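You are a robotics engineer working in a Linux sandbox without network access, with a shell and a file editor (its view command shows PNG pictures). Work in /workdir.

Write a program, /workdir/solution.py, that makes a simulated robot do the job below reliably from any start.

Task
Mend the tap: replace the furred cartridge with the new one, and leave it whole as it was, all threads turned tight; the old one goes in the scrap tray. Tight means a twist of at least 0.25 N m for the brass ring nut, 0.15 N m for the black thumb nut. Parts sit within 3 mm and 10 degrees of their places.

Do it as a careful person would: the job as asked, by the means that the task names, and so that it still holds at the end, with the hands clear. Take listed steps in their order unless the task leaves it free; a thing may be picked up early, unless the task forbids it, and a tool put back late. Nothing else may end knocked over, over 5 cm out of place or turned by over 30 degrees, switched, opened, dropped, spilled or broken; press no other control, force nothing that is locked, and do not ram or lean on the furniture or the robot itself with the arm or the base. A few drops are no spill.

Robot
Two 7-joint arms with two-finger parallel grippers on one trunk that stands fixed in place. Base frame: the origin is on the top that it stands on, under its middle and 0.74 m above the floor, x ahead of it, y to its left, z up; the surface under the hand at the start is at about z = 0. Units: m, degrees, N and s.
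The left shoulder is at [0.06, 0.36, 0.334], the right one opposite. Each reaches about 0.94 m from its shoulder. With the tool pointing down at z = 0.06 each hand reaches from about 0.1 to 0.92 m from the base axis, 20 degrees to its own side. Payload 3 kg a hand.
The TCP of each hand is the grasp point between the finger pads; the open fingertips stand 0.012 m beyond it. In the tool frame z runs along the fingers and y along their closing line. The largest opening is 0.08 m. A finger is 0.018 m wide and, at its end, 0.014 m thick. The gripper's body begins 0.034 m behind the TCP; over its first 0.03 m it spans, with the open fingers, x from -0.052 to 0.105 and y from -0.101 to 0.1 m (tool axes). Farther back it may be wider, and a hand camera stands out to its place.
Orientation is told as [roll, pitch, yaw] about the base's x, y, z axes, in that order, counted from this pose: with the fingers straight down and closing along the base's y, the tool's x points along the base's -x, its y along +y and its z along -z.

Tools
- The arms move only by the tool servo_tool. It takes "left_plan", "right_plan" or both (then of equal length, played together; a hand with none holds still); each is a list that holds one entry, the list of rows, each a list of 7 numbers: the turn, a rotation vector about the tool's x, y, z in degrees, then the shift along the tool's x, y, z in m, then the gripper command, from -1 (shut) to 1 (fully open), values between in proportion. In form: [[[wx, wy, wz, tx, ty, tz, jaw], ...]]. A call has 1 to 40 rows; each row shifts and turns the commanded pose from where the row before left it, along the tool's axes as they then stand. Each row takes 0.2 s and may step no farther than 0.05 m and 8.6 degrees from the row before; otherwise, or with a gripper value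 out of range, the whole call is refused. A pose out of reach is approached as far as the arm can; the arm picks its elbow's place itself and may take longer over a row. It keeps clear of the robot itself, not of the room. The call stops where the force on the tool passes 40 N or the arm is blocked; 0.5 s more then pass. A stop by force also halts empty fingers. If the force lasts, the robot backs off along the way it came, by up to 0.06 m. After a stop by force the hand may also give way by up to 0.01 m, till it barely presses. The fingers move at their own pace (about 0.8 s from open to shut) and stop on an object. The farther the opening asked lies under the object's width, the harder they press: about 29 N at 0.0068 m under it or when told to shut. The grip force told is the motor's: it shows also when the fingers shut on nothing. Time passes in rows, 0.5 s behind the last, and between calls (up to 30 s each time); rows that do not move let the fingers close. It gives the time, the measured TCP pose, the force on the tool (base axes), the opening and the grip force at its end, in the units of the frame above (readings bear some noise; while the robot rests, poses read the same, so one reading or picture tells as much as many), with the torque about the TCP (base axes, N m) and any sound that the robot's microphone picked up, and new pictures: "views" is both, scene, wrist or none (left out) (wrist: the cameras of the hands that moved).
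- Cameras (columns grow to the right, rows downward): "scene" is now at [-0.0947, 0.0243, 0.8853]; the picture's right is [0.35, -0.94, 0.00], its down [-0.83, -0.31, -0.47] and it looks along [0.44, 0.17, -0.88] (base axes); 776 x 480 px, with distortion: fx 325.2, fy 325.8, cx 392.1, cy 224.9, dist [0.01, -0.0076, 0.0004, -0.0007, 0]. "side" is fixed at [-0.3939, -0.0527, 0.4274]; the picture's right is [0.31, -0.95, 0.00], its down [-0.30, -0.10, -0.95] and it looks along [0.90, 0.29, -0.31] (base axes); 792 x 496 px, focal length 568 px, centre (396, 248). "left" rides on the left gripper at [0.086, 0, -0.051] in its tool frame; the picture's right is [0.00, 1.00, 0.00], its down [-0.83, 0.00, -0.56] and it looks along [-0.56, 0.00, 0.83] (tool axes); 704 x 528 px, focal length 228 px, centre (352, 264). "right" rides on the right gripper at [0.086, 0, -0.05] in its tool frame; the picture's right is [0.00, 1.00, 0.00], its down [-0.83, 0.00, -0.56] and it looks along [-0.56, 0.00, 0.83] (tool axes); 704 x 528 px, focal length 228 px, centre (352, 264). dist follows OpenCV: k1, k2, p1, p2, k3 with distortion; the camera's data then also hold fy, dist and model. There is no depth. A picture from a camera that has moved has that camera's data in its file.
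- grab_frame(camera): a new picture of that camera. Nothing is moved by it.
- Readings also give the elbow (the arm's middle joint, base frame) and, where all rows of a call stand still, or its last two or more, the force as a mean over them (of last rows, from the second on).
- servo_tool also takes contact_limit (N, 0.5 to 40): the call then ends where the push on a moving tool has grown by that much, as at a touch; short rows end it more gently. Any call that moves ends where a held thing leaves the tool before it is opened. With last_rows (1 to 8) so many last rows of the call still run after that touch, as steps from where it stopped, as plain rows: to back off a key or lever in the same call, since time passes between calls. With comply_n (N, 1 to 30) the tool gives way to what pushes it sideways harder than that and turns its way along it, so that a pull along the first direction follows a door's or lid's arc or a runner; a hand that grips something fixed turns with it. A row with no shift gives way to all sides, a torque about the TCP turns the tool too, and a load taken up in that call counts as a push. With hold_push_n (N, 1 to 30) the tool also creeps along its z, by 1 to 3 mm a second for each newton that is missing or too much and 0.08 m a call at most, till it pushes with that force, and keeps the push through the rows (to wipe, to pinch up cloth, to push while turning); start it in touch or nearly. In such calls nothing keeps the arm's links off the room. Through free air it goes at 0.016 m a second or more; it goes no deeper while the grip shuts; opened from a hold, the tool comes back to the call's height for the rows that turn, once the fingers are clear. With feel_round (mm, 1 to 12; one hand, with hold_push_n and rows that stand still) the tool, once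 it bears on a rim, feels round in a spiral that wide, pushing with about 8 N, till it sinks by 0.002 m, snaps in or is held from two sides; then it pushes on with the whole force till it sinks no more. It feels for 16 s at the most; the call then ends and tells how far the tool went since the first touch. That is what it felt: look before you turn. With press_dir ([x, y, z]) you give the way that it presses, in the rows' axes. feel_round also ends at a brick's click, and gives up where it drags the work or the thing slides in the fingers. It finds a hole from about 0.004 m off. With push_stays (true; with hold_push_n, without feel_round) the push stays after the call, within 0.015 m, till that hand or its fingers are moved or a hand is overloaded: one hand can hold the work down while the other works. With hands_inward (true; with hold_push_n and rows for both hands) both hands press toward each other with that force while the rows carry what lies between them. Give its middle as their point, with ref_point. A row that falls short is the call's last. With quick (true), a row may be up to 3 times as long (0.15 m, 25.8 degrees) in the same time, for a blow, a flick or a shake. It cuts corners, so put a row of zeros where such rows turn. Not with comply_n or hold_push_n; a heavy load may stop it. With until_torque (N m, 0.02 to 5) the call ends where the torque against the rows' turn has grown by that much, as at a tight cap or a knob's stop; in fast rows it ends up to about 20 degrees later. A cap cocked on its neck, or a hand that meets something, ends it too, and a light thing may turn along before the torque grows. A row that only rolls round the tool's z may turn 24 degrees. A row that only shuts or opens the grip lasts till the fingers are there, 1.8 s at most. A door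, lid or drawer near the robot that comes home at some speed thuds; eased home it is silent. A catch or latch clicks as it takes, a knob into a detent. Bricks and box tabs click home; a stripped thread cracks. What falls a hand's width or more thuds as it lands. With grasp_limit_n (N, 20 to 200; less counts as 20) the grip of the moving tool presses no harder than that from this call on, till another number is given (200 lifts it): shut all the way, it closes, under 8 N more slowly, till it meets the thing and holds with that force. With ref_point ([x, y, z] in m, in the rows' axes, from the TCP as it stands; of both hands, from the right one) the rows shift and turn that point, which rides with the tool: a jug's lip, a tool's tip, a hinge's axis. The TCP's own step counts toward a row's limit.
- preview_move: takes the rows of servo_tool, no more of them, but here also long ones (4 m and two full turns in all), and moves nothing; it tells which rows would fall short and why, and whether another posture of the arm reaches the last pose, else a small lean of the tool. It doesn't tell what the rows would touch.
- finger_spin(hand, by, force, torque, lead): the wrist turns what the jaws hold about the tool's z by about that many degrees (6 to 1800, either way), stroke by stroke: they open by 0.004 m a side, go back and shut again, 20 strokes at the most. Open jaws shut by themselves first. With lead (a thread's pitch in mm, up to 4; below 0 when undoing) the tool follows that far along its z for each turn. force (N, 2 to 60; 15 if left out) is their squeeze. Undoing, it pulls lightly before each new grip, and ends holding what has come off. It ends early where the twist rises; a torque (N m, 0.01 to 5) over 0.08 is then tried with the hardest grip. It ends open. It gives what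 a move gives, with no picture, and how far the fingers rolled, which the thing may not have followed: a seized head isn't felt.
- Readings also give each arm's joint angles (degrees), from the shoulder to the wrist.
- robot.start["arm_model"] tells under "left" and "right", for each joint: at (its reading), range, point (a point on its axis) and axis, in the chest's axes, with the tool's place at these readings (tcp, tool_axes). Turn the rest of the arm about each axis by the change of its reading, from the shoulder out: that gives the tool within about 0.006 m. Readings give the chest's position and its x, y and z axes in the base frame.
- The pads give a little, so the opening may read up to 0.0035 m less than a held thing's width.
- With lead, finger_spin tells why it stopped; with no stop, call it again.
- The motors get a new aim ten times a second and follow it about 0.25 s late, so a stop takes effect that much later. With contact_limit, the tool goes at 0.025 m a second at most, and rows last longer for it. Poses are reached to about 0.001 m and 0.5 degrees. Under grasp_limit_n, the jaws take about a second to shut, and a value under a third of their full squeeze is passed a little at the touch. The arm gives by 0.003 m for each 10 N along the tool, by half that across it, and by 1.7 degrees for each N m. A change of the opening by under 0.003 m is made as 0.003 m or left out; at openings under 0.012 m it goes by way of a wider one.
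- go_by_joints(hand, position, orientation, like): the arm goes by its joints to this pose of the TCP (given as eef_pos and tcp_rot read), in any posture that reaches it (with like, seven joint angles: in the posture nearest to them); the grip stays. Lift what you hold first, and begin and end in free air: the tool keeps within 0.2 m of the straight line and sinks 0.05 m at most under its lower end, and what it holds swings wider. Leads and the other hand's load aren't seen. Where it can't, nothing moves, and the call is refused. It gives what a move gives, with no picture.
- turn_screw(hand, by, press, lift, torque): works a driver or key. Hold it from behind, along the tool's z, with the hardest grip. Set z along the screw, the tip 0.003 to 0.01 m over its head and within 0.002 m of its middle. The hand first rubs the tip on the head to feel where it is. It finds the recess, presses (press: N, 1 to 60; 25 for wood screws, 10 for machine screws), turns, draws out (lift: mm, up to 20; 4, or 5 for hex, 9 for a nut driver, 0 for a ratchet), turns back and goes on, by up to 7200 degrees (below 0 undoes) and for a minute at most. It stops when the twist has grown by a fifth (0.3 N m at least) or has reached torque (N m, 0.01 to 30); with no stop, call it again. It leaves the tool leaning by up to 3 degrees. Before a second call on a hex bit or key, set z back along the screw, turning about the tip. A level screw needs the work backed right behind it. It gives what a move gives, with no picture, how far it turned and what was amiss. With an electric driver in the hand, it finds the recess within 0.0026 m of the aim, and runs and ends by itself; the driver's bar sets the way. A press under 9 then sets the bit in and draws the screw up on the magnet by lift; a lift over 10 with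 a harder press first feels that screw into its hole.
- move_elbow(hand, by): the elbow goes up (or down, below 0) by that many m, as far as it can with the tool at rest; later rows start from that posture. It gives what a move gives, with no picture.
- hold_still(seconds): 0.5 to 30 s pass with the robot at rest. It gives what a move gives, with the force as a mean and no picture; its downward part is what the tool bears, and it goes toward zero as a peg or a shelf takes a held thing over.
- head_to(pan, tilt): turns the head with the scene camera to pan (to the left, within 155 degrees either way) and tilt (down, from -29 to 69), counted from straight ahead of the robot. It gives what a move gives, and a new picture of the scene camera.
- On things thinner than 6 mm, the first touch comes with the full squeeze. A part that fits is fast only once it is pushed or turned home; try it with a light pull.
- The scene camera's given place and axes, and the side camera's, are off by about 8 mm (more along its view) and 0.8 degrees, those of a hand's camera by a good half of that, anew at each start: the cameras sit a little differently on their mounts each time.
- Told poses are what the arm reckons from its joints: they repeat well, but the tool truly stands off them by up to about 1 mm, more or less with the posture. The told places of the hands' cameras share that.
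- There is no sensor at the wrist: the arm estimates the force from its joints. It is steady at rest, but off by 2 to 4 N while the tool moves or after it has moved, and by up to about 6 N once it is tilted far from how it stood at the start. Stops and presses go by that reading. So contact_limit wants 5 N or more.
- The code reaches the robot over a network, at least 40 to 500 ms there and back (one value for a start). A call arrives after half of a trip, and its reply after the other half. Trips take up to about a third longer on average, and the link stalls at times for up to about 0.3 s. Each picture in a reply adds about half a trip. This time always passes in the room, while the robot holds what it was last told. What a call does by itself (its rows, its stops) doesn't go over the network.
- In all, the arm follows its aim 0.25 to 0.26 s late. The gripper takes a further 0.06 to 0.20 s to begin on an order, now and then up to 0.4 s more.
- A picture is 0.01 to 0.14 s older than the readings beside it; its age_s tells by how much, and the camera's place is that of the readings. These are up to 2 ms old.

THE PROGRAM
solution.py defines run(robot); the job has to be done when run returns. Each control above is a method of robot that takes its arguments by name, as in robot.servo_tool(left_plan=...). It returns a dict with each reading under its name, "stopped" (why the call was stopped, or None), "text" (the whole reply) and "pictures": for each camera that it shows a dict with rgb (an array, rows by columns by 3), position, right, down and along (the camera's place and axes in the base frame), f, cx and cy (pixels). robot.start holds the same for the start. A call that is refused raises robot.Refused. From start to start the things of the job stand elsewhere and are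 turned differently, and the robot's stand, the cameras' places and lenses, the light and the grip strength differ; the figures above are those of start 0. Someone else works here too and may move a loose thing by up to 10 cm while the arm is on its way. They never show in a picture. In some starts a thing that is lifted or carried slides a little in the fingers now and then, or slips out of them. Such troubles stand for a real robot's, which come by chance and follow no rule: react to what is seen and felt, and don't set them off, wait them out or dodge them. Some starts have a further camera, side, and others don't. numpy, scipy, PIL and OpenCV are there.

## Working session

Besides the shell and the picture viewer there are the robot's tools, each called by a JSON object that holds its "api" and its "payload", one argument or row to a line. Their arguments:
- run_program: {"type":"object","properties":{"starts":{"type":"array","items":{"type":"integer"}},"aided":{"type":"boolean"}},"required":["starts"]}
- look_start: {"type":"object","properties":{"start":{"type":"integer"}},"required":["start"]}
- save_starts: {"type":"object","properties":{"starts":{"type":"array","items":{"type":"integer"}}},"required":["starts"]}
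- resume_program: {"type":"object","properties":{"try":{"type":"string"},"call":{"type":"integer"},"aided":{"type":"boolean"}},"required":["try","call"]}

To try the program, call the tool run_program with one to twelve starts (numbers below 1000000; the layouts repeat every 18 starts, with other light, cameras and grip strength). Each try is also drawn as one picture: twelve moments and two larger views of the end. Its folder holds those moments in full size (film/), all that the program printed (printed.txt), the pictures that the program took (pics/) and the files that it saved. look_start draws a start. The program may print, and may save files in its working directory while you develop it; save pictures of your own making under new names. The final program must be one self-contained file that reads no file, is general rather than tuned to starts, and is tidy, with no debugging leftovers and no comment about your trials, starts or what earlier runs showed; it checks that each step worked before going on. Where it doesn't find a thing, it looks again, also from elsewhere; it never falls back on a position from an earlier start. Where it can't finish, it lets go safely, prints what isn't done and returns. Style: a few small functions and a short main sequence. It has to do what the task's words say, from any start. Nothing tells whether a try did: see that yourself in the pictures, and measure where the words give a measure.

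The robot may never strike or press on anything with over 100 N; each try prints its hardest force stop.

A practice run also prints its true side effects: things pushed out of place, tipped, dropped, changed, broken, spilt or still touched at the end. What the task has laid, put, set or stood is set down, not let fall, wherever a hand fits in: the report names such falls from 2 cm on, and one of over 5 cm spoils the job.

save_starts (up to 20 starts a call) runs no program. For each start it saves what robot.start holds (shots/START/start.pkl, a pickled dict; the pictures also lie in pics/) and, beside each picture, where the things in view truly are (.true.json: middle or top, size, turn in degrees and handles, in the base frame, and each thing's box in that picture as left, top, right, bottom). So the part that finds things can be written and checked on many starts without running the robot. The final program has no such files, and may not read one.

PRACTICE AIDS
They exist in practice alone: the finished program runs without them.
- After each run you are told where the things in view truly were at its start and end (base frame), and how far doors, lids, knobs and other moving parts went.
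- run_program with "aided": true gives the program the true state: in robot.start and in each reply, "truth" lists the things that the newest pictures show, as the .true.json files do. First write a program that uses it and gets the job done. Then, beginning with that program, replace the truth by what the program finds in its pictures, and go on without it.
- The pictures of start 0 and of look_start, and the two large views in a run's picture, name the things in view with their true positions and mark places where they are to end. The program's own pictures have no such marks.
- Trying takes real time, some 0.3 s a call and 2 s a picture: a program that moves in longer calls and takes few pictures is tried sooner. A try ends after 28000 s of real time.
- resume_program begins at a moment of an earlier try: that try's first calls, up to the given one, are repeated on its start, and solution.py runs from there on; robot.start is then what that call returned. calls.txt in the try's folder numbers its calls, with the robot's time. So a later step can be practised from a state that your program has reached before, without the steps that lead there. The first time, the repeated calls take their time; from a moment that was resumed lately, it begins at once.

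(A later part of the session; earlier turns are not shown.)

```bash
cd /workdir && cat src/f_job.py
```

```text
# ---------------------------------------------------------------- handling

PALM = 0.1245   # the lowest the TCP can be on the tap's axis with the palm clear of the stem


def unrest(where):
    """How badly a part is set down in a pose: best upright, else square on its side or its head."""
    return tilt(where) if tilt(where) < 33 else 90 + abs((tilt(where) + 45) % 90 - 45)


def landings(part, grasp):
    """The tool poses that set a part down on the base frame's origin, the most upright first."""
    tools = []
    for pitch in TILTS:
        tool = pose(pitch=pitch) @ DOWN
        low = min(bottom(tool @ grasp, part.corners), bottom(tool, FINGERTIPS) - 0.001)
        tools.append(twist((*-(tool @ grasp)[:2, 3], -low)) @ tool)
    return sorted((tool for tool in tools if bottom(tool, BODY_CORNERS) > 0.01), key=lambda tool: unrest(tool @ grasp))


class Handler(Lookout):
    """Takes parts up however they lie, and sets them down upright."""

    def square_grip(self, part, where):
        """The worker's best pose to take a part for mounting, if it stood there, or None."""
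        scene, arm, gap = self.scene, self.worker, opening(part.width)
        around_tap = self.obstacles(arm, part, scene.tap, *scene.stack())
        points = around_tap if scene.on_tap(where) else self.obstacles(arm, part)
        grips = part.square_grips() if tilt(where) < 1 else []
        costs = [arm.cost(where @ grip, points, gap, 0.004) for grip in grips]
        if part.sides:
            costs = [cost + arm.cost(scene.seat(part) @ grip, around_tap, gap, 0.004) + 0.3 * bool(k)
                     for k, (cost, grip) in enumerate(zip(costs, grips))]
        return where @ grips[np.argmin(costs)] if min(costs, default=np.inf) < np.inf else None

    def spots(self, part, upright):
        """Free places in the worker's easy reach; those with room around them, close behind the tap, come first."""
        scene, places = self.scene, self.scene.table
        reach = norm(places[:, :2] - self.worker.shoulder[:2], axis=1)
        free, roomy = [cdist(places[:, :2], scene.obstacles(*without)[:, :2]).min(1) for without in ([part], scene.parts)]
        offsets = apply(inv(scene.tap.pose), places)
        merit = 6 * np.minimum(roomy, scene.from_edge(places)).clip(max=0.14) - norm(offsets, axis=1) - (offsets[:, 0] > 0)
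        usable = (reach > 0.36) & (reach < 0.72) & (free > (0.05 + part.high[0] if upright else 0.11))
        return places[usable][np.argsort(-merit[usable])][:80]

    def placing(self, arm, part, grasp, places=None):
        """The tool pose that sets a part down best, on one of the places or else on a free spot, or None."""
        points, free = self.obstacles(arm, part), places is None
        for tool in landings(part, grasp):
            upright = tilt(tool @ grasp) < 1
            for place in self.spots(part, upright) if free else places:
                goals = [pose(place, yaw) @ tool for yaw in YAWS]
                # What is left lying is taken up best with its top toward the robot.
                outward = (place - self.worker.shoulder) * (1, 1, 0)
                costs = [arm.cost(goal, points, opening(part.width), 0.01) + 2 * outward @ (goal @ grasp)[:3, 2]
                         for goal in goals]
                for k in np.argsort(costs)[:4]:
                    if costs[k] < 2 and not (free and upright and self.square_grip(part, goals[k] @ grasp) is None):
                        if not arm.load or arm.route(hover(goals[k]), points):
                            return goals[k]
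        return None

    def any_grip(self, part, places):
        """The arm, tool pose and width that take a part so that it can be set down best, or None."""
        points, options = {arm: self.obstacles(arm, part) for arm in self.arms}, []
        for goal, width in part.grips():
            grasp = inv(goal) @ part.pose
            # A part on its head is passed from hand to hand, so its main handle should stay free.
            wrong_handle = (width == part.width) == (tilt(part.pose) > 150)
            drawback = unrest(landings(part, grasp)[0] @ grasp) / 10 + lean(goal) / 30 + 2 * wrong_handle
            options += [(drawback + 2 * (arm is not self.worker) + arm.cost(goal, points[arm], opening(width), 0.003),
                         arm, goal, width) for arm in self.arms]
        for cost, arm, goal, width in sorted(options, key=lambda option: option[0])[:10]:
            if cost < np.inf and self.placing(arm, part, inv(goal) @ part.pose, places) is not None:
                return arm, goal, width
        return None

    def take(self, part, places=None):
        """Pick a part up: squarely and with the worker if that can be done."""
        goal, before = self.square_grip(part, part.pose), part.pose
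        grip = self.any_grip(part, places) if goal is None else (self.worker, goal, part.width)
        if grip is None:
            if not self.push(part, self.nudges(part)):
                raise GiveUp(f"no hand can get at the {part.name}")
            raise Retry(f"there was no room to take the {part.name}")
        arm, goal, width = grip
        self.use(arm)
        arm.jaws(opening(width))
        self.go(hover(goal))
        if not self.check_on(part):
            raise Retry(f"the {part.name} is not where it was")
        grasp = inv(goal) @ before
        goal, on_tap = part.pose @ inv(grasp), self.scene.on_tap(part.pose)
        goal = raised(goal, max(0, PALM - goal[2, 3]) * on_tap)
        self.use(arm)
        self.go(hover(goal))
        arm.close_on(goal, width)
        if on_tap and part.pitch and part.pose[2, 3] < part.seat + part.bears + 0.004:
            self.spin(part, -1)
        arm.hold(part, grasp)
        if arm.move(hover(arm.pose), step=0.008):
            raise Retry(f"the {part.name} does not come up")

    def spin(self, part, way):
        """Turn a nut till it is tight (way 1) or off (way -1). Between turns the open hand is set back on the axis."""
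        arm, foot, axis = self.arm, part.pose[2, 3], self.scene.tap.pose[:2, 3]
        for turn in range(8):
            if turn or norm(arm.pose[:2, 3] - axis) > 0.002:
                arm.jaws(part.width + 0.012)
                height = max(foot + part.hold, PALM + part.pitch * (way > 0))
                arm.settle(pose((*axis, height), heading(arm.pose[:3, 1]) - 90) @ DOWN)
            stopped = arm.call("finger_spin", hand=arm.hand, by=360 * way, lead=1000 * part.pitch * way,
                               force=20, torque=part.torque if way > 0 else 1.0)
            arm.jaw = min(arm.gap / 0.04 - 1, 1.0)
            if ("torque asked" if way > 0 else "come off") in stopped:
                return
            if "hold nothing" in stopped:
                break
            foot = np.clip(foot - way * part.pitch, part.seat, part.seat + part.bears)
        raise Retry(f"the {part.name} does not turn as it should")

    def bring(self, places=None):
        """Carry the load to over where it is to be set down; tell that tool pose."""
        goal = self.placing(self.arm, self.arm.load, self.arm.grasp, places)
        if goal is None:
            raise GiveUp(f"there is no place for the {self.arm.load.name}")
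        self.go(hover(goal))
        return goal

    def put(self, places=None):
        part = self.arm.load
        self.arm.creep(self.bring(places) @ twist(0.003 * Z))
        self.arm.let_go()
        if tilt(part.pose) < 3:
            self.check_on(part)
        else:
            self.find(part, part.middle(part.pose))

    def meeting(self):
        """Where to hold the load out, and how the other hand then takes it from its top; or None."""
        giver, taker, points = self.arm, self.other(self.arm), self.scene.obstacles()
        part, gap = giver.load, opening(giver.load.width)
        grips = [grip for grip in part.square_grips() if part.sides or abs((giver.grasp @ grip)[1, 1]) < 0.1]
        for z, x, y, spin in product(np.arange(0.15, 0.45, 0.05), (0.4, 0.3, 0.5), (0, 0.15, -0.15), range(0, 360, 45)):
            where = pose((x, y, z), roll=90 * np.sign(giver.shoulder[1])) @ pose(yaw=spin)
            offer = where @ inv(giver.grasp)
            if giver.cost(offer, points, giver.gap, 0.04) < 1.5:
                hand = giver.points(giver.solve(offer))
                for goal in (where @ grip for grip in grips):
                    if max(taker.cost(goal, points, gap, 0.04), taker.cost(goal, hand, gap, 0.003)) < 1.5:
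                        return offer, inv(goal) @ where
        return None

    def hand_over(self, offer, grasp):
        giver, taker, part = self.arm, self.other(self.arm), self.arm.load
        self.go(offer)
        self.arm, goal = taker, giver.pose @ giver.grasp @ inv(grasp)
        taker.jaws(opening(part.width))
        self.go(hover(goal))
        taker.close_on(goal, part.width)
        taker.hold(part, grasp)
        giver.load = None
        giver.withdraw()
        self.use(taker)

    def topplings(self, part):
        """The pushes, as first and last tool pose, that tip a flat part from its side on to its foot."""
        face, yaw = apply(part.pose, part.high[2] * Z), heading(part.pose[:3, 2])
        return [[pose((*face[:2], face[2] + 0.019), yaw) @ pose((x, 0, 0), side) @ DOWN for x in (0.022, -0.013)]
                for side in (0, 180)]

    def nudges(self, part):
        """The pushes that slide a part to where there is more room, the best first."""
        body, points = apply(part.pose, part.points), self.scene.obstacles(part)
        middle, others, tall = body.mean(0), KDTree(points), KDTree(points[points[:, 2] > 0.03, :2])
        ways = [length * pose(yaw=yaw)[:3, 0] for yaw in YAWS for length in (0.015, 0.03, 0.05)]
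        for way in sorted(ways, key=lambda way: -tall.query((middle + way)[:2])[0]):
            if others.query(np.r_[body + way / 2, body + way] + 0.005 * Z)[0].min() > 0.004:
                gap = way / norm(way) * (((middle - body) @ way).max() / norm(way) + 0.022)
                for pitch, turn in product(TILTS, (0, 180, 90, 270)):
                    tool = pose(yaw=heading(way) + turn, pitch=pitch) @ DOWN
                    tool[:3, 3] = (*(middle - gap - 0.012 * tool[:3, 2])[:2], body[:, 2].min() + 0.003 - bottom(tool, FINGERTIPS))
                    yield tool, twist(way * (1 + 0.01 / norm(way))) @ tool

    def push(self, part, pushes):
        """With shut fingers, make the first of the pushes that there is room for; tell if there was one."""
        points = {arm: (self.obstacles(arm), self.obstacles(arm, part)) for arm in self.arms}
        for (start, end), arm in ((push, arm) for push in pushes for arm in (self.worker, self.other(self.worker))):
            if arm.cost(start, points[arm][0], 0, 0.003) < np.inf and arm.cost(end, points[arm][1], 0, 0.004) < np.inf:
                self.use(arm)
                arm.jaws(0)
                self.go(hover(start))
                if arm.creep(start) < 0.004:
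                    arm.creep(end)
                    arm.move(start)
                arm.move(hover(start))
                arm.jaws(0.08)
                self.find(part, part.middle(part.pose) + (end - start)[:3, 3])
                return True
        return False

    def relay(self, part):
        """Bring a part a step nearer to standing upright on a free spot."""
        if part is self.scene.lever and 60 < tilt(part.pose) < 120 and self.push(part, self.topplings(part)):
            return
        on_head = tilt(part.pose) > 150
        if on_head and not self.other(self.worker).calibrated:
            self.use(self.other(self.worker))
        self.take(part)
        if on_head and (meeting := self.meeting()):
            self.hand_over(*meeting)
        self.put()

    def after_slip(self, arm):
        """Keep hold of a slipped part only if it is still in the fingers and would fall far."""
        part, arm.load = arm.load, None
        arm.follow([arm.pose] * 10)
        where = arm.pose @ arm.grasp
        if arm.gap > 0.004 and bottom(where, part.corners) > (0.16 if self.scene.on_tap(where) else 0.03):
            arm.hold(part, arm.grasp)

    def recover(self):
        """After a mishap: free the hands, set down what is still held, and find what is lost."""
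        if self.scene.table is None:
            return
        near = (max(self.arms, key=lambda arm: (bool(arm.load), arm is self.arm))).pose[:3, 3]
        for arm in self.arms:
            if arm.slipped:
                self.after_slip(arm)
            if not arm.load and not arm.parked:
                arm.withdraw()
        for arm in self.arms:
            if part := arm.load:
                arm.move(hover(arm.pose), step=0.008)
                self.use(arm)
                self.put()
                self.inspect(part, part.pose[:3, 3])
        self.find_missing(near)


# --------------------------------------------------------------------- job

class Fitter(Handler):
    """The steps of the job. Each goes by how things stand, so it can be begun again after a mishap."""

    def make_ready(self, part, may_stay_on_tap):
        """See that a part stands where the worker can take it squarely."""
        for _ in range(6):
            if self.square_grip(part, part.pose) is not None and (may_stay_on_tap or not self.scene.on_tap(part.pose)):
                return
            self.relay(part)
        raise GiveUp(f"the {part.name} can't be stood upright")

    def take_off(self, part):
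        self.make_ready(part, may_stay_on_tap=False)

    def scrap(self, part):
        tray = self.scene.tray
        if self.scene.in_tray(part) and self.any_grip(part, [apply(tray.pose, 0.004 * Z)]) is None:
            return
        self.take(part, [apply(tray.pose, 0.004 * Z)])
        self.bring([apply(tray.pose, 0.004 * Z)])
        self.check_on(tray)
        self.put([apply(tray.pose, 0.004 * Z)])
        if not self.scene.in_tray(part):
            raise Retry(f"the {part.name} is not in the tray")

    def insert(self, goal):
        """Lower the load on to the tap; where it is held up, feel for the way in."""
        arm, bearing, at = self.arm, goal[2, 3] + self.arm.load.bears, goal
        arm.settle(hover(goal), 0.0015)
        for _ in range(4):
            arm.creep(twist((*(at - goal)[:2, 3], bearing - 0.003 - goal[2, 3])) @ goal)
            if arm.pose[2, 3] < bearing + 0.002:
                return
            arm.follow([arm.pose] * 4, hold_push_n=8, feel_round=3)
            at = arm.pose
        if arm.pose[2, 3] > bearing + 0.005:
            raise Retry(f"the {arm.load.name} does not go on")

    def fit_on(self, part):
        scene, arm, seat = self.scene, self.worker, self.scene.seat(part)
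        self.make_ready(part, may_stay_on_tap=True)
        self.take(part)
        points = self.obstacles(arm, scene.tap, *scene.stack())
        seats = [seat @ pose(yaw=yaw) for yaw in ([0] if part.sides else YAWS)]
        seated = min(seats, key=lambda seated: arm.cost(seated @ inv(arm.grasp), points, arm.gap, 0.004))
        self.go(hover(seated @ inv(arm.grasp)))
        self.check_grasp()
        self.insert(seated @ inv(arm.grasp))
        if part.pitch:
            part.pose, arm.load = raised(seat, part.bears), None
            self.spin(part, 1)
        else:
            arm.creep(raised(arm.pose, -0.006), part.push)
        part.pose, arm.load = seat, None
        arm.withdraw()
        self.check_on(part)
        if apart(part.pose, seat) > 0.004 or part.pose[2, 3] > part.seat + 0.002 or turned(part.pose, seat) > 8:
            raise Retry(f"the {part.name} is not on its seat")

    def attempt(self, step, *arguments):
        for attempt in range(12):
            try:
                if attempt:
                    self.recover()
                return step(*arguments)
            except Retry as trouble:
                print(f"Trying again: {trouble}.")
        raise GiveUp("too much went wrong")

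    def stand_clear(self):
        """Lower what is still held till it touches, let go, and lift the hands away."""
        for arm in self.arms:
            with suppress(Retry):
                if arm.load:
                    arm.creep(raised(arm.pose, -bottom(arm.pose @ arm.grasp, arm.load.corners)))
            with suppress(Retry):
                arm.load = None
                if not arm.parked:
                    arm.withdraw()
                    arm.move(raised(arm.pose, max(0, HIGH - arm.pose[2, 3])))


def run(robot):
    fitter = Fitter(robot)
    scene = fitter.scene
    outer = [scene.knob, scene.lever, scene.cover, scene.ring]
    steps = ([(fitter.take_off, part) for part in outer] + [(fitter.scrap, scene.old)]
             + [(fitter.fit_on, part) for part in [scene.new] + outer[::-1]])
    try:
        fitter.attempt(fitter.survey)
        while steps:
            fitter.attempt(*steps[0])
            steps.pop(0)
        print("The tap is mended.")
    except GiveUp as reason:
        left = ", ".join(f"{step.__name__.replace('_', ' ')} the {part.name}" for step, part in steps)
        print(f"Stopped: {reason}. Not done: {left}.")
    fitter.stand_clear()
```

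```bash
cd /workdir && wc -l dev/*.py && cat dev/hook.py dev/v.py dev/plan.py dev/mc.py dev/sub.py
```

```text
  177 dev/collect.py
   25 dev/e1.py
   57 dev/e10.py
   42 dev/e11.py
   15 dev/e2.py
   47 dev/e3.py
   37 dev/e4.py
   36 dev/e5.py
   33 dev/e6.py
    7 dev/e7.py
   43 dev/e8.py
   15 dev/e9.py
   26 dev/fake.py
   31 dev/flip.py
   93 dev/geo.py
   67 dev/hook.py
   17 dev/hough.py
   33 dev/hough2.py
   75 dev/lib.py
   16 dev/m1.py
   13 dev/m2.py
   47 dev/mc.py
   12 dev/ov.py
   24 dev/plan.py
   13 dev/show.py
    5 dev/sub.py
   46 dev/v.py
 1052 total


# ---- development log (not part of the final program)
import json as _json, sys as _sys, time as _time, pickle as _pickle, builtins as _b
_LOG = open('log.txt', 'w'); _STATE = {'n': 0, 'truth': {}, 'depth': 0, 't': 0}
_NAMES = {'cartridge': 'new cartridge', 'mixer scrap': 'scrap tray'}
def _log(*a): _b.print('%5.0f' % _STATE['t'], ' ' * _STATE['depth'], *a, file=_LOG, flush=True)
def print(*a): _b.print('%.0f' % _STATE['t'], *a, flush=True); _log('!!!', *a)
def _fmt(v):
    if isinstance(v, Thing): return v.name + ('' if v.pose is None else '@' + _fmt(v.pose))
    if isinstance(v, Arm): return v.hand
    if isinstance(v, np.ndarray) and v.shape == (4, 4):
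        t = tilt(v); t = 180 - t if t > 90 and _STATE.get('tool') else t
        return '(%.1f %.1f %.1f y%.0f t%.0f)' % (*v[:3, 3] * 1000, heading(v[:3, 0]), t)
    if isinstance(v, np.ndarray) and v.shape == (3,): return str((v * 1000).round().astype(int).tolist())
    if isinstance(v, (list, tuple)): return '[%s]' % ' '.join(map(_fmt, v)) if len(v) < 4 else '[%d]' % len(v)
    if isinstance(v, float): return '%.4g' % v
    return type(v).__name__ if isinstance(v, View) else getattr(v, '__name__', str(v))
def _truth(thing):
    t = _STATE['truth'].get(getattr(thing, 'name', None))
    return '' if not t else 'TRUE %s z%s y%s t%s' % (t.get('centre') or t.get('top'), t.get('foot_top_z'), t.get('yaw'), t.get('tilt'))
def _trace(cls, name):
    f = getattr(cls, name)
    def g(self, *a, **k):
        if name not in ('confirm', 'recognise', 'check_grasp'): _log(name, *map(_fmt, a))
        _STATE['depth'] += 1; c = _time.process_time()
        try: r = f(self, *a, **k)
        finally: _STATE['depth'] -= 1
        if name in ('confirm', 'recognise', 'any_grip', 'meeting', 'calibrate', 'placing'):
            _log('=', name, _fmt(a[0]) if a else _fmt(self.arm.mount), '' if name == 'confirm' else _fmt(r), 'share %.2f' % _STATE.get('share', 0), _truth(a[0]) if a else '', 'cpu %.1f' % (_time.process_time() - c))
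        return r
    g.__name__ = name; setattr(cls, name, g)
for _n in 'survey calibrate search inspect confirm recognise take put relay push find any_grip meeting hand_over recover take_off scrap fit_on insert spin'.split(): _trace(Fitter, _n)
_likeliest = likeliest
def likeliest(*a, **k):
    r = _likeliest(*a, **k); _STATE['share'], _STATE['fit'] = r[1], r[0]; return r
_grasp = Fitter.check_grasp
def _check(self):
    e = self.arm.pose @ self.arm.grasp
    try: _grasp(self)
    finally: _log('= grasp', (inv(self.arm.pose)[:3, :3] @ (_STATE['fit'] - e)[:3, 3] * 1000).round(1), 'tilt %.1f turn %.1f share %.2f' % (tilt(inv(e) @ _STATE['fit']), turned(e, _STATE['fit']), _STATE['share']), _fmt(e), _truth(self.arm.load))
Fitter.check_grasp = _check
_call = Arm.call
def _logged(self, tool, **o):
    try: return _call(self, tool, **o)
    finally:
        r = self.reply; _STATE['t'] = r['t']; _STATE['tool'] = True
        heard = [l for l in r['text'].split('\n') if l.startswith(('heard', 'fingers rolled'))]
        kind = 'joints' if tool == 'go_by_joints' else 'spin' if tool == 'finger_spin' else 'feel' if 'feel_round' in o else 'creep' if 'contact_limit' in o else 'rows'
        _log('.', self.hand[0], kind, _fmt(self.pose), 'gap %.1f' % (1000 * self.gap), 'F', r[self.hand + '_contact_force'], 'q', self.read('joint angles').round().astype(int).tolist(), ('like %s' % np.round(o['like']).astype(int).tolist()) if 'like' in o else '', (r['stopped'] or '')[:90], heard or '')
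        _STATE['tool'] = False
Arm.call = _logged
_look = Fitter.look
def _looked(self):
    grab = self.robot.grab_frame; got = {}
    class R:
        def grab_frame(_, **k): got.update(grab(**k)); return got
    robot, self.robot = self.robot, R()
    try: view = _look(self)
    finally: self.robot = robot
    pic = got['pictures'][self.arm.hand]; _STATE['n'] += 1; name = 'v%03d' % _STATE['n']
    _STATE['truth'].update({_NAMES.get(t['name'], t['name']): t for t in got.get('truth', [])})
    cv2.imwrite(name + '.png', pic['rgb'][:, :, ::-1])
    _json.dump({**{k: np.asarray(v).tolist() for k, v in pic.items() if k != 'rgb'}, 'tool': self.arm.pose.tolist(), 'gap': self.arm.gap, 'truth': got.get('truth', []), 'mount': self.arm.mount.tolist(), 'hand': self.arm.hand,
                'scene': [None if t.pose is None else t.pose.tolist() for t in self.scene.things], 'load': self.arm.load and self.arm.load.name, 'grasp': self.arm.grasp.tolist() if self.arm.load else None}, open(name + '.json', 'w'))
    _log('look', name); return view
Fitter.look = _looked
"""Offline helpers on top of the production modules."""
import sys,glob,json,pickle,time,os
for f in ('a_geometry','b_things','c_sight'): exec(compile(open(f'/workdir/src/{f}.py').read(),f,'exec'))
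NAMES={'cartridge':'new cartridge'}
CENTRE={'new cartridge':(0,-.0015,0),'furred cartridge':(0,-.0015,0),'mixer lever':(.0305,0,0)}
def true_pose(t):
    n=NAMES.get(t['name'],t['name']); return pose((*t['centre'][:2],max(0,t['foot_top_z'][0])),t['yaw'])@twist(-np.array(CENTRE.get(n,(0,0,0))))
def load(f):
    f=f[:-4] if f.endswith('.png') else f
    d=json.load(open(f+'.json')); d['rgb']=cv2.imread(f+'.png')[:,:,::-1].copy(); d['file']=f; return d
def start(n):
    s=pickle.load(open(f'/workdir/shots/{n}/start.pkl','rb')); T={}
    for c in s['pictures']:
        for t in json.load(open(f'/workdir/shots/{n}/pics/000_{c}.true.json'))['things']: T[NAMES.get(t['name'],t['name'])]=t
    T['scrap tray']=dict(T['mixer scrap'],name='scrap tray',centre=T['mixer scrap']['top'],foot_top_z=[0,.03]); return s,T
def err(a,b):
    d=inv(b)@a; return (np.r_[a[:3,3]-b[:3,3]]*1000).round(1).tolist(), np.degrees(turn_of(d)).round(1).tolist()
def draw(view,items,sc=3,box=None,pad=12):
    im=cv2.resize((np.exp(view.shades)-12).clip(0,255).astype(np.uint8)[:,:,::-1],None,fx=sc,fy=sc,interpolation=cv2.INTER_CUBIC); allp=[]
    for k,(thing,T) in enumerate(items):
        uv=view.project(view.outline(thing,T)[0]); allp.append(uv)
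        for u in uv: cv2.circle(im,tuple(np.round(((u+0.5)*sc-0.5)*16).astype(int)),13,[(0,255,0),(255,255,0),(0,255,255)][k%3],-1,cv2.LINE_AA,4)
    if box is None:
        uv=np.concatenate(allp); box=[*np.maximum(uv.min(0)-pad,0),*(uv.max(0)+pad)] if len(uv) else (0,0,50,50)
    x0,y0,x1,y1=[int(v*sc) for v in box]
    return im[y0:y1,x0:x1]
def sheet(ims,cols,out='/tmp/a.png'):
    h=max(i.shape[0] for i in ims);w=max(i.shape[1] for i in ims)
    ims=[cv2.copyMakeBorder(i,0,h-i.shape[0],0,w-i.shape[1],0) for i in ims]
    while len(ims)%cols: ims.append(ims[0]*0)
    cv2.imwrite(out,np.vstack([np.hstack(ims[i:i+cols]) for i in range(0,len(ims),cols)]))
SH=[np.array([.06,.36,.334]),np.array([.06,-.36,.334])]
def hand_view(d,mount,S=None,load=None):
    return View(d,S.things if S else [],mount,[(None,gripper(d['gap']),np.array(d['tool']))])
def show(m): return (m[:3,3]*1000).round(1).tolist(), np.degrees(turn_of(m)).round(2).tolist()
def replay(run,*ns):
    """Scene and views as the program had them."""
    S=Scene(SH); vs=[]
    for n in ns:
        d=load(f'/workdir/runs/{run}/v{n:03d}')
        if not vs:
            for t,p in zip([t for t in S.things if len(d['scene'])==len(S.things) or t is not S.wall],d['scene']): t.pose=None if p is None else np.array(p)
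        v=hand_view(d,np.array(d['mount']),S); v.d=d; vs.append(v)
        if d['load']: p=[p for p in S.parts if p.name==d['load']][0]; v.screens.append((p,p.solids,np.array(d['tool'])@np.array(d['grasp'])))
    return S,vs
def P(v): return None if v is None else '(%.1f %.1f %.1f y%.0f t%.0f)' % (*v[:3, 3] * 1000, heading(v[:3, 0]), tilt(v))
import sys; sys.path.insert(0,'/workdir')
exec(open('/workdir/dev/v.py').read())
for f in ('d_arm','e_find','f_job'): exec(compile(open(f'/workdir/src/{f}.py').read(),f,'exec'))
class R:
    class Refused(Exception): pass
def job(n):
    s,T=start(n); r=R(); r.start=s; J=Fitter(r); S=J.scene
    k=T['black thumb nut']; S.place_tap(pose((*k['centre'][:2],0),k['yaw']),S.parts[:5])
    S.tray.pose=true_pose(T['scrap tray']); S.leaflet.pose=pose((*T['leaflet']['centre'][:2],0),T['leaflet']['yaw']); S.new.pose=true_pose(T['new cartridge'])
    J.arm=J.worker=J.arms[k['centre'][1]<0]
    t=grid(S.tap.pose[:3,3],.8,.02); l=apply(inv(S.tap.pose),t)
    S.map_table(t,(abs(l[:,0])<.7)&(l[:,1]>-.36)&(l[:,1]<.49)&(KDTree(S.obstacles()[:,:2]).query(t[:,:2])[0]>.015))
    return J,S,T
def P(v): return None if v is None else '(%.0f %.0f %.0f y%.0f t%.0f)' % (*v[:3, 3] * 1000, heading(v[:3, 0]), tilt(v))
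def state(run,v,layout,ql=None,qr=None):
    """The job as it stood at a picture, with the arms at these joints."""
    J,_,T=job(layout); S0=J.scene; S,vs=replay(run,v); S.table,S.sides=S0.table,S0.sides; J.scene=S
    if S.wall.pose is None: S.wall.pose=S0.wall.pose
    for a,q in zip(J.arms,(ql,qr)): put_arm(a,a.solve(a.parking) if q is None else np.array(q,float))
    return J,S,vs
def put_arm(a,q,gap=None):
    t=a.forward(q)[0]; a.reply=dict(a.reply); h=a.hand
    a.reply[h+'_joint angles']=q; a.reply[h+'_eef_pos']=t[:3,3]; a.reply[h+'_tcp_rot']=Rotation.from_matrix((t@DOWN)[:3,:3]).as_euler('xyz',degrees=True)
    if gap is not None: a.reply[h+'_finger_gap']=gap
exec(open('/workdir/dev/plan.py').read())
mode=sys.argv[1]; rng=np.random.default_rng(int(sys.argv[2])); N=int(sys.argv[3])
class Done(Exception): pass
def can_push(J,part,pushes):
    got=[]; use=J.use
    def stop(arm): raise Done
    J.use=stop
    import itertools
    def tap(ps):
        for p in ps: got[:]=[p]; yield p
    try: J.push(part,tap(pushes)); return None
    except Done: return got[0]
    finally: J.use=use
from collections import Counter
C=Counter()
for n in range(18):
    J,S,T=job(n); a=J.worker
    for p in S.parts[:4]:
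        g=J.square_grip(p,p.pose); grasp=inv(g)@p.pose; a.load,a.grasp,p.pose=p,grasp,None
        goal=J.placing(a,p,grasp); a.load=None; p.pose=S.tidied(p,goal@grasp)
    if mode=='spots': print(n,[P(p.pose) for p in S.parts[:4]]); continue
    for k in range(N):
        p=S.parts[rng.choice([0,1,2,3,5])]; keep=p.pose
        while True:
            if mode=='move': w=twist(pose(yaw=rng.uniform(0,360))[:3,0]*rng.uniform(.05,.1))@keep
            else:
                at=S.tap.pose[:3,3]+np.r_[rng.normal(0,.09,2),0]; w=twist(at)@pose(yaw=rng.uniform(0,360))@p.rests[rng.integers(len(p.rests)) if rng.random()<.5 else 0]
                if not p.sides and rng.random()<.3: w=twist(at)@p.resting(pose(roll=180))
                if (abs(apply(inv(S.tap.pose),at)[:2])<(.06,.05)).all(): w=raised(w,PLATE)
            b=apply(w,p.points)
            ok=KDTree(S.obstacles(p)).query(b+.004*Z)[0].min()>.003
            for t in S.things:
                if t is not p and t.pose is not None and t is not S.wall:
                    l=apply(inv(t.pose),b+.001*Z); ok&=not any(((l@s.planes[:,:3].T+s.planes[:,3]).max(1)<0).any() for s in t.solids)
            if ok: break
        p.pose=w; t0=time.time(); res=''
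        for it in range(4):
            if p is S.lever and 60<tilt(p.pose)<120 and can_push(J,p,J.topplings(p)): res+='topple'; break
            if J.square_grip(p,p.pose) is not None: res+='square'; break
            if J.any_grip(p,None): res+='any'; break
            push=can_push(J,p,J.nudges(p))
            if push is None: res+='STUCK'; break
            d=(push[1]-push[0])[:3,3]; p.pose=twist(d*(1-.01/norm(d)))@p.pose; res+='nudge+'
        C[res]+=1
        if 'STUCK' in res or res.endswith('+'): print(n,p.name,res,'tapframe',P(inv(S.tap.pose)@w),'->',P(inv(S.tap.pose)@p.pose),'leaf',P(inv(S.leaflet.pose)@w),'%.0fs'%(time.time()-t0),flush=True)
        p.pose=keep
print(C)
def sub(f,*pairs):
    f='/workdir/'+f; s=open(f).read()
    for a,b in pairs:
        assert s.count(a)==1,(f,a,s.count(a)); s=s.replace(a,b)
    open(f,'w').write(s)
```

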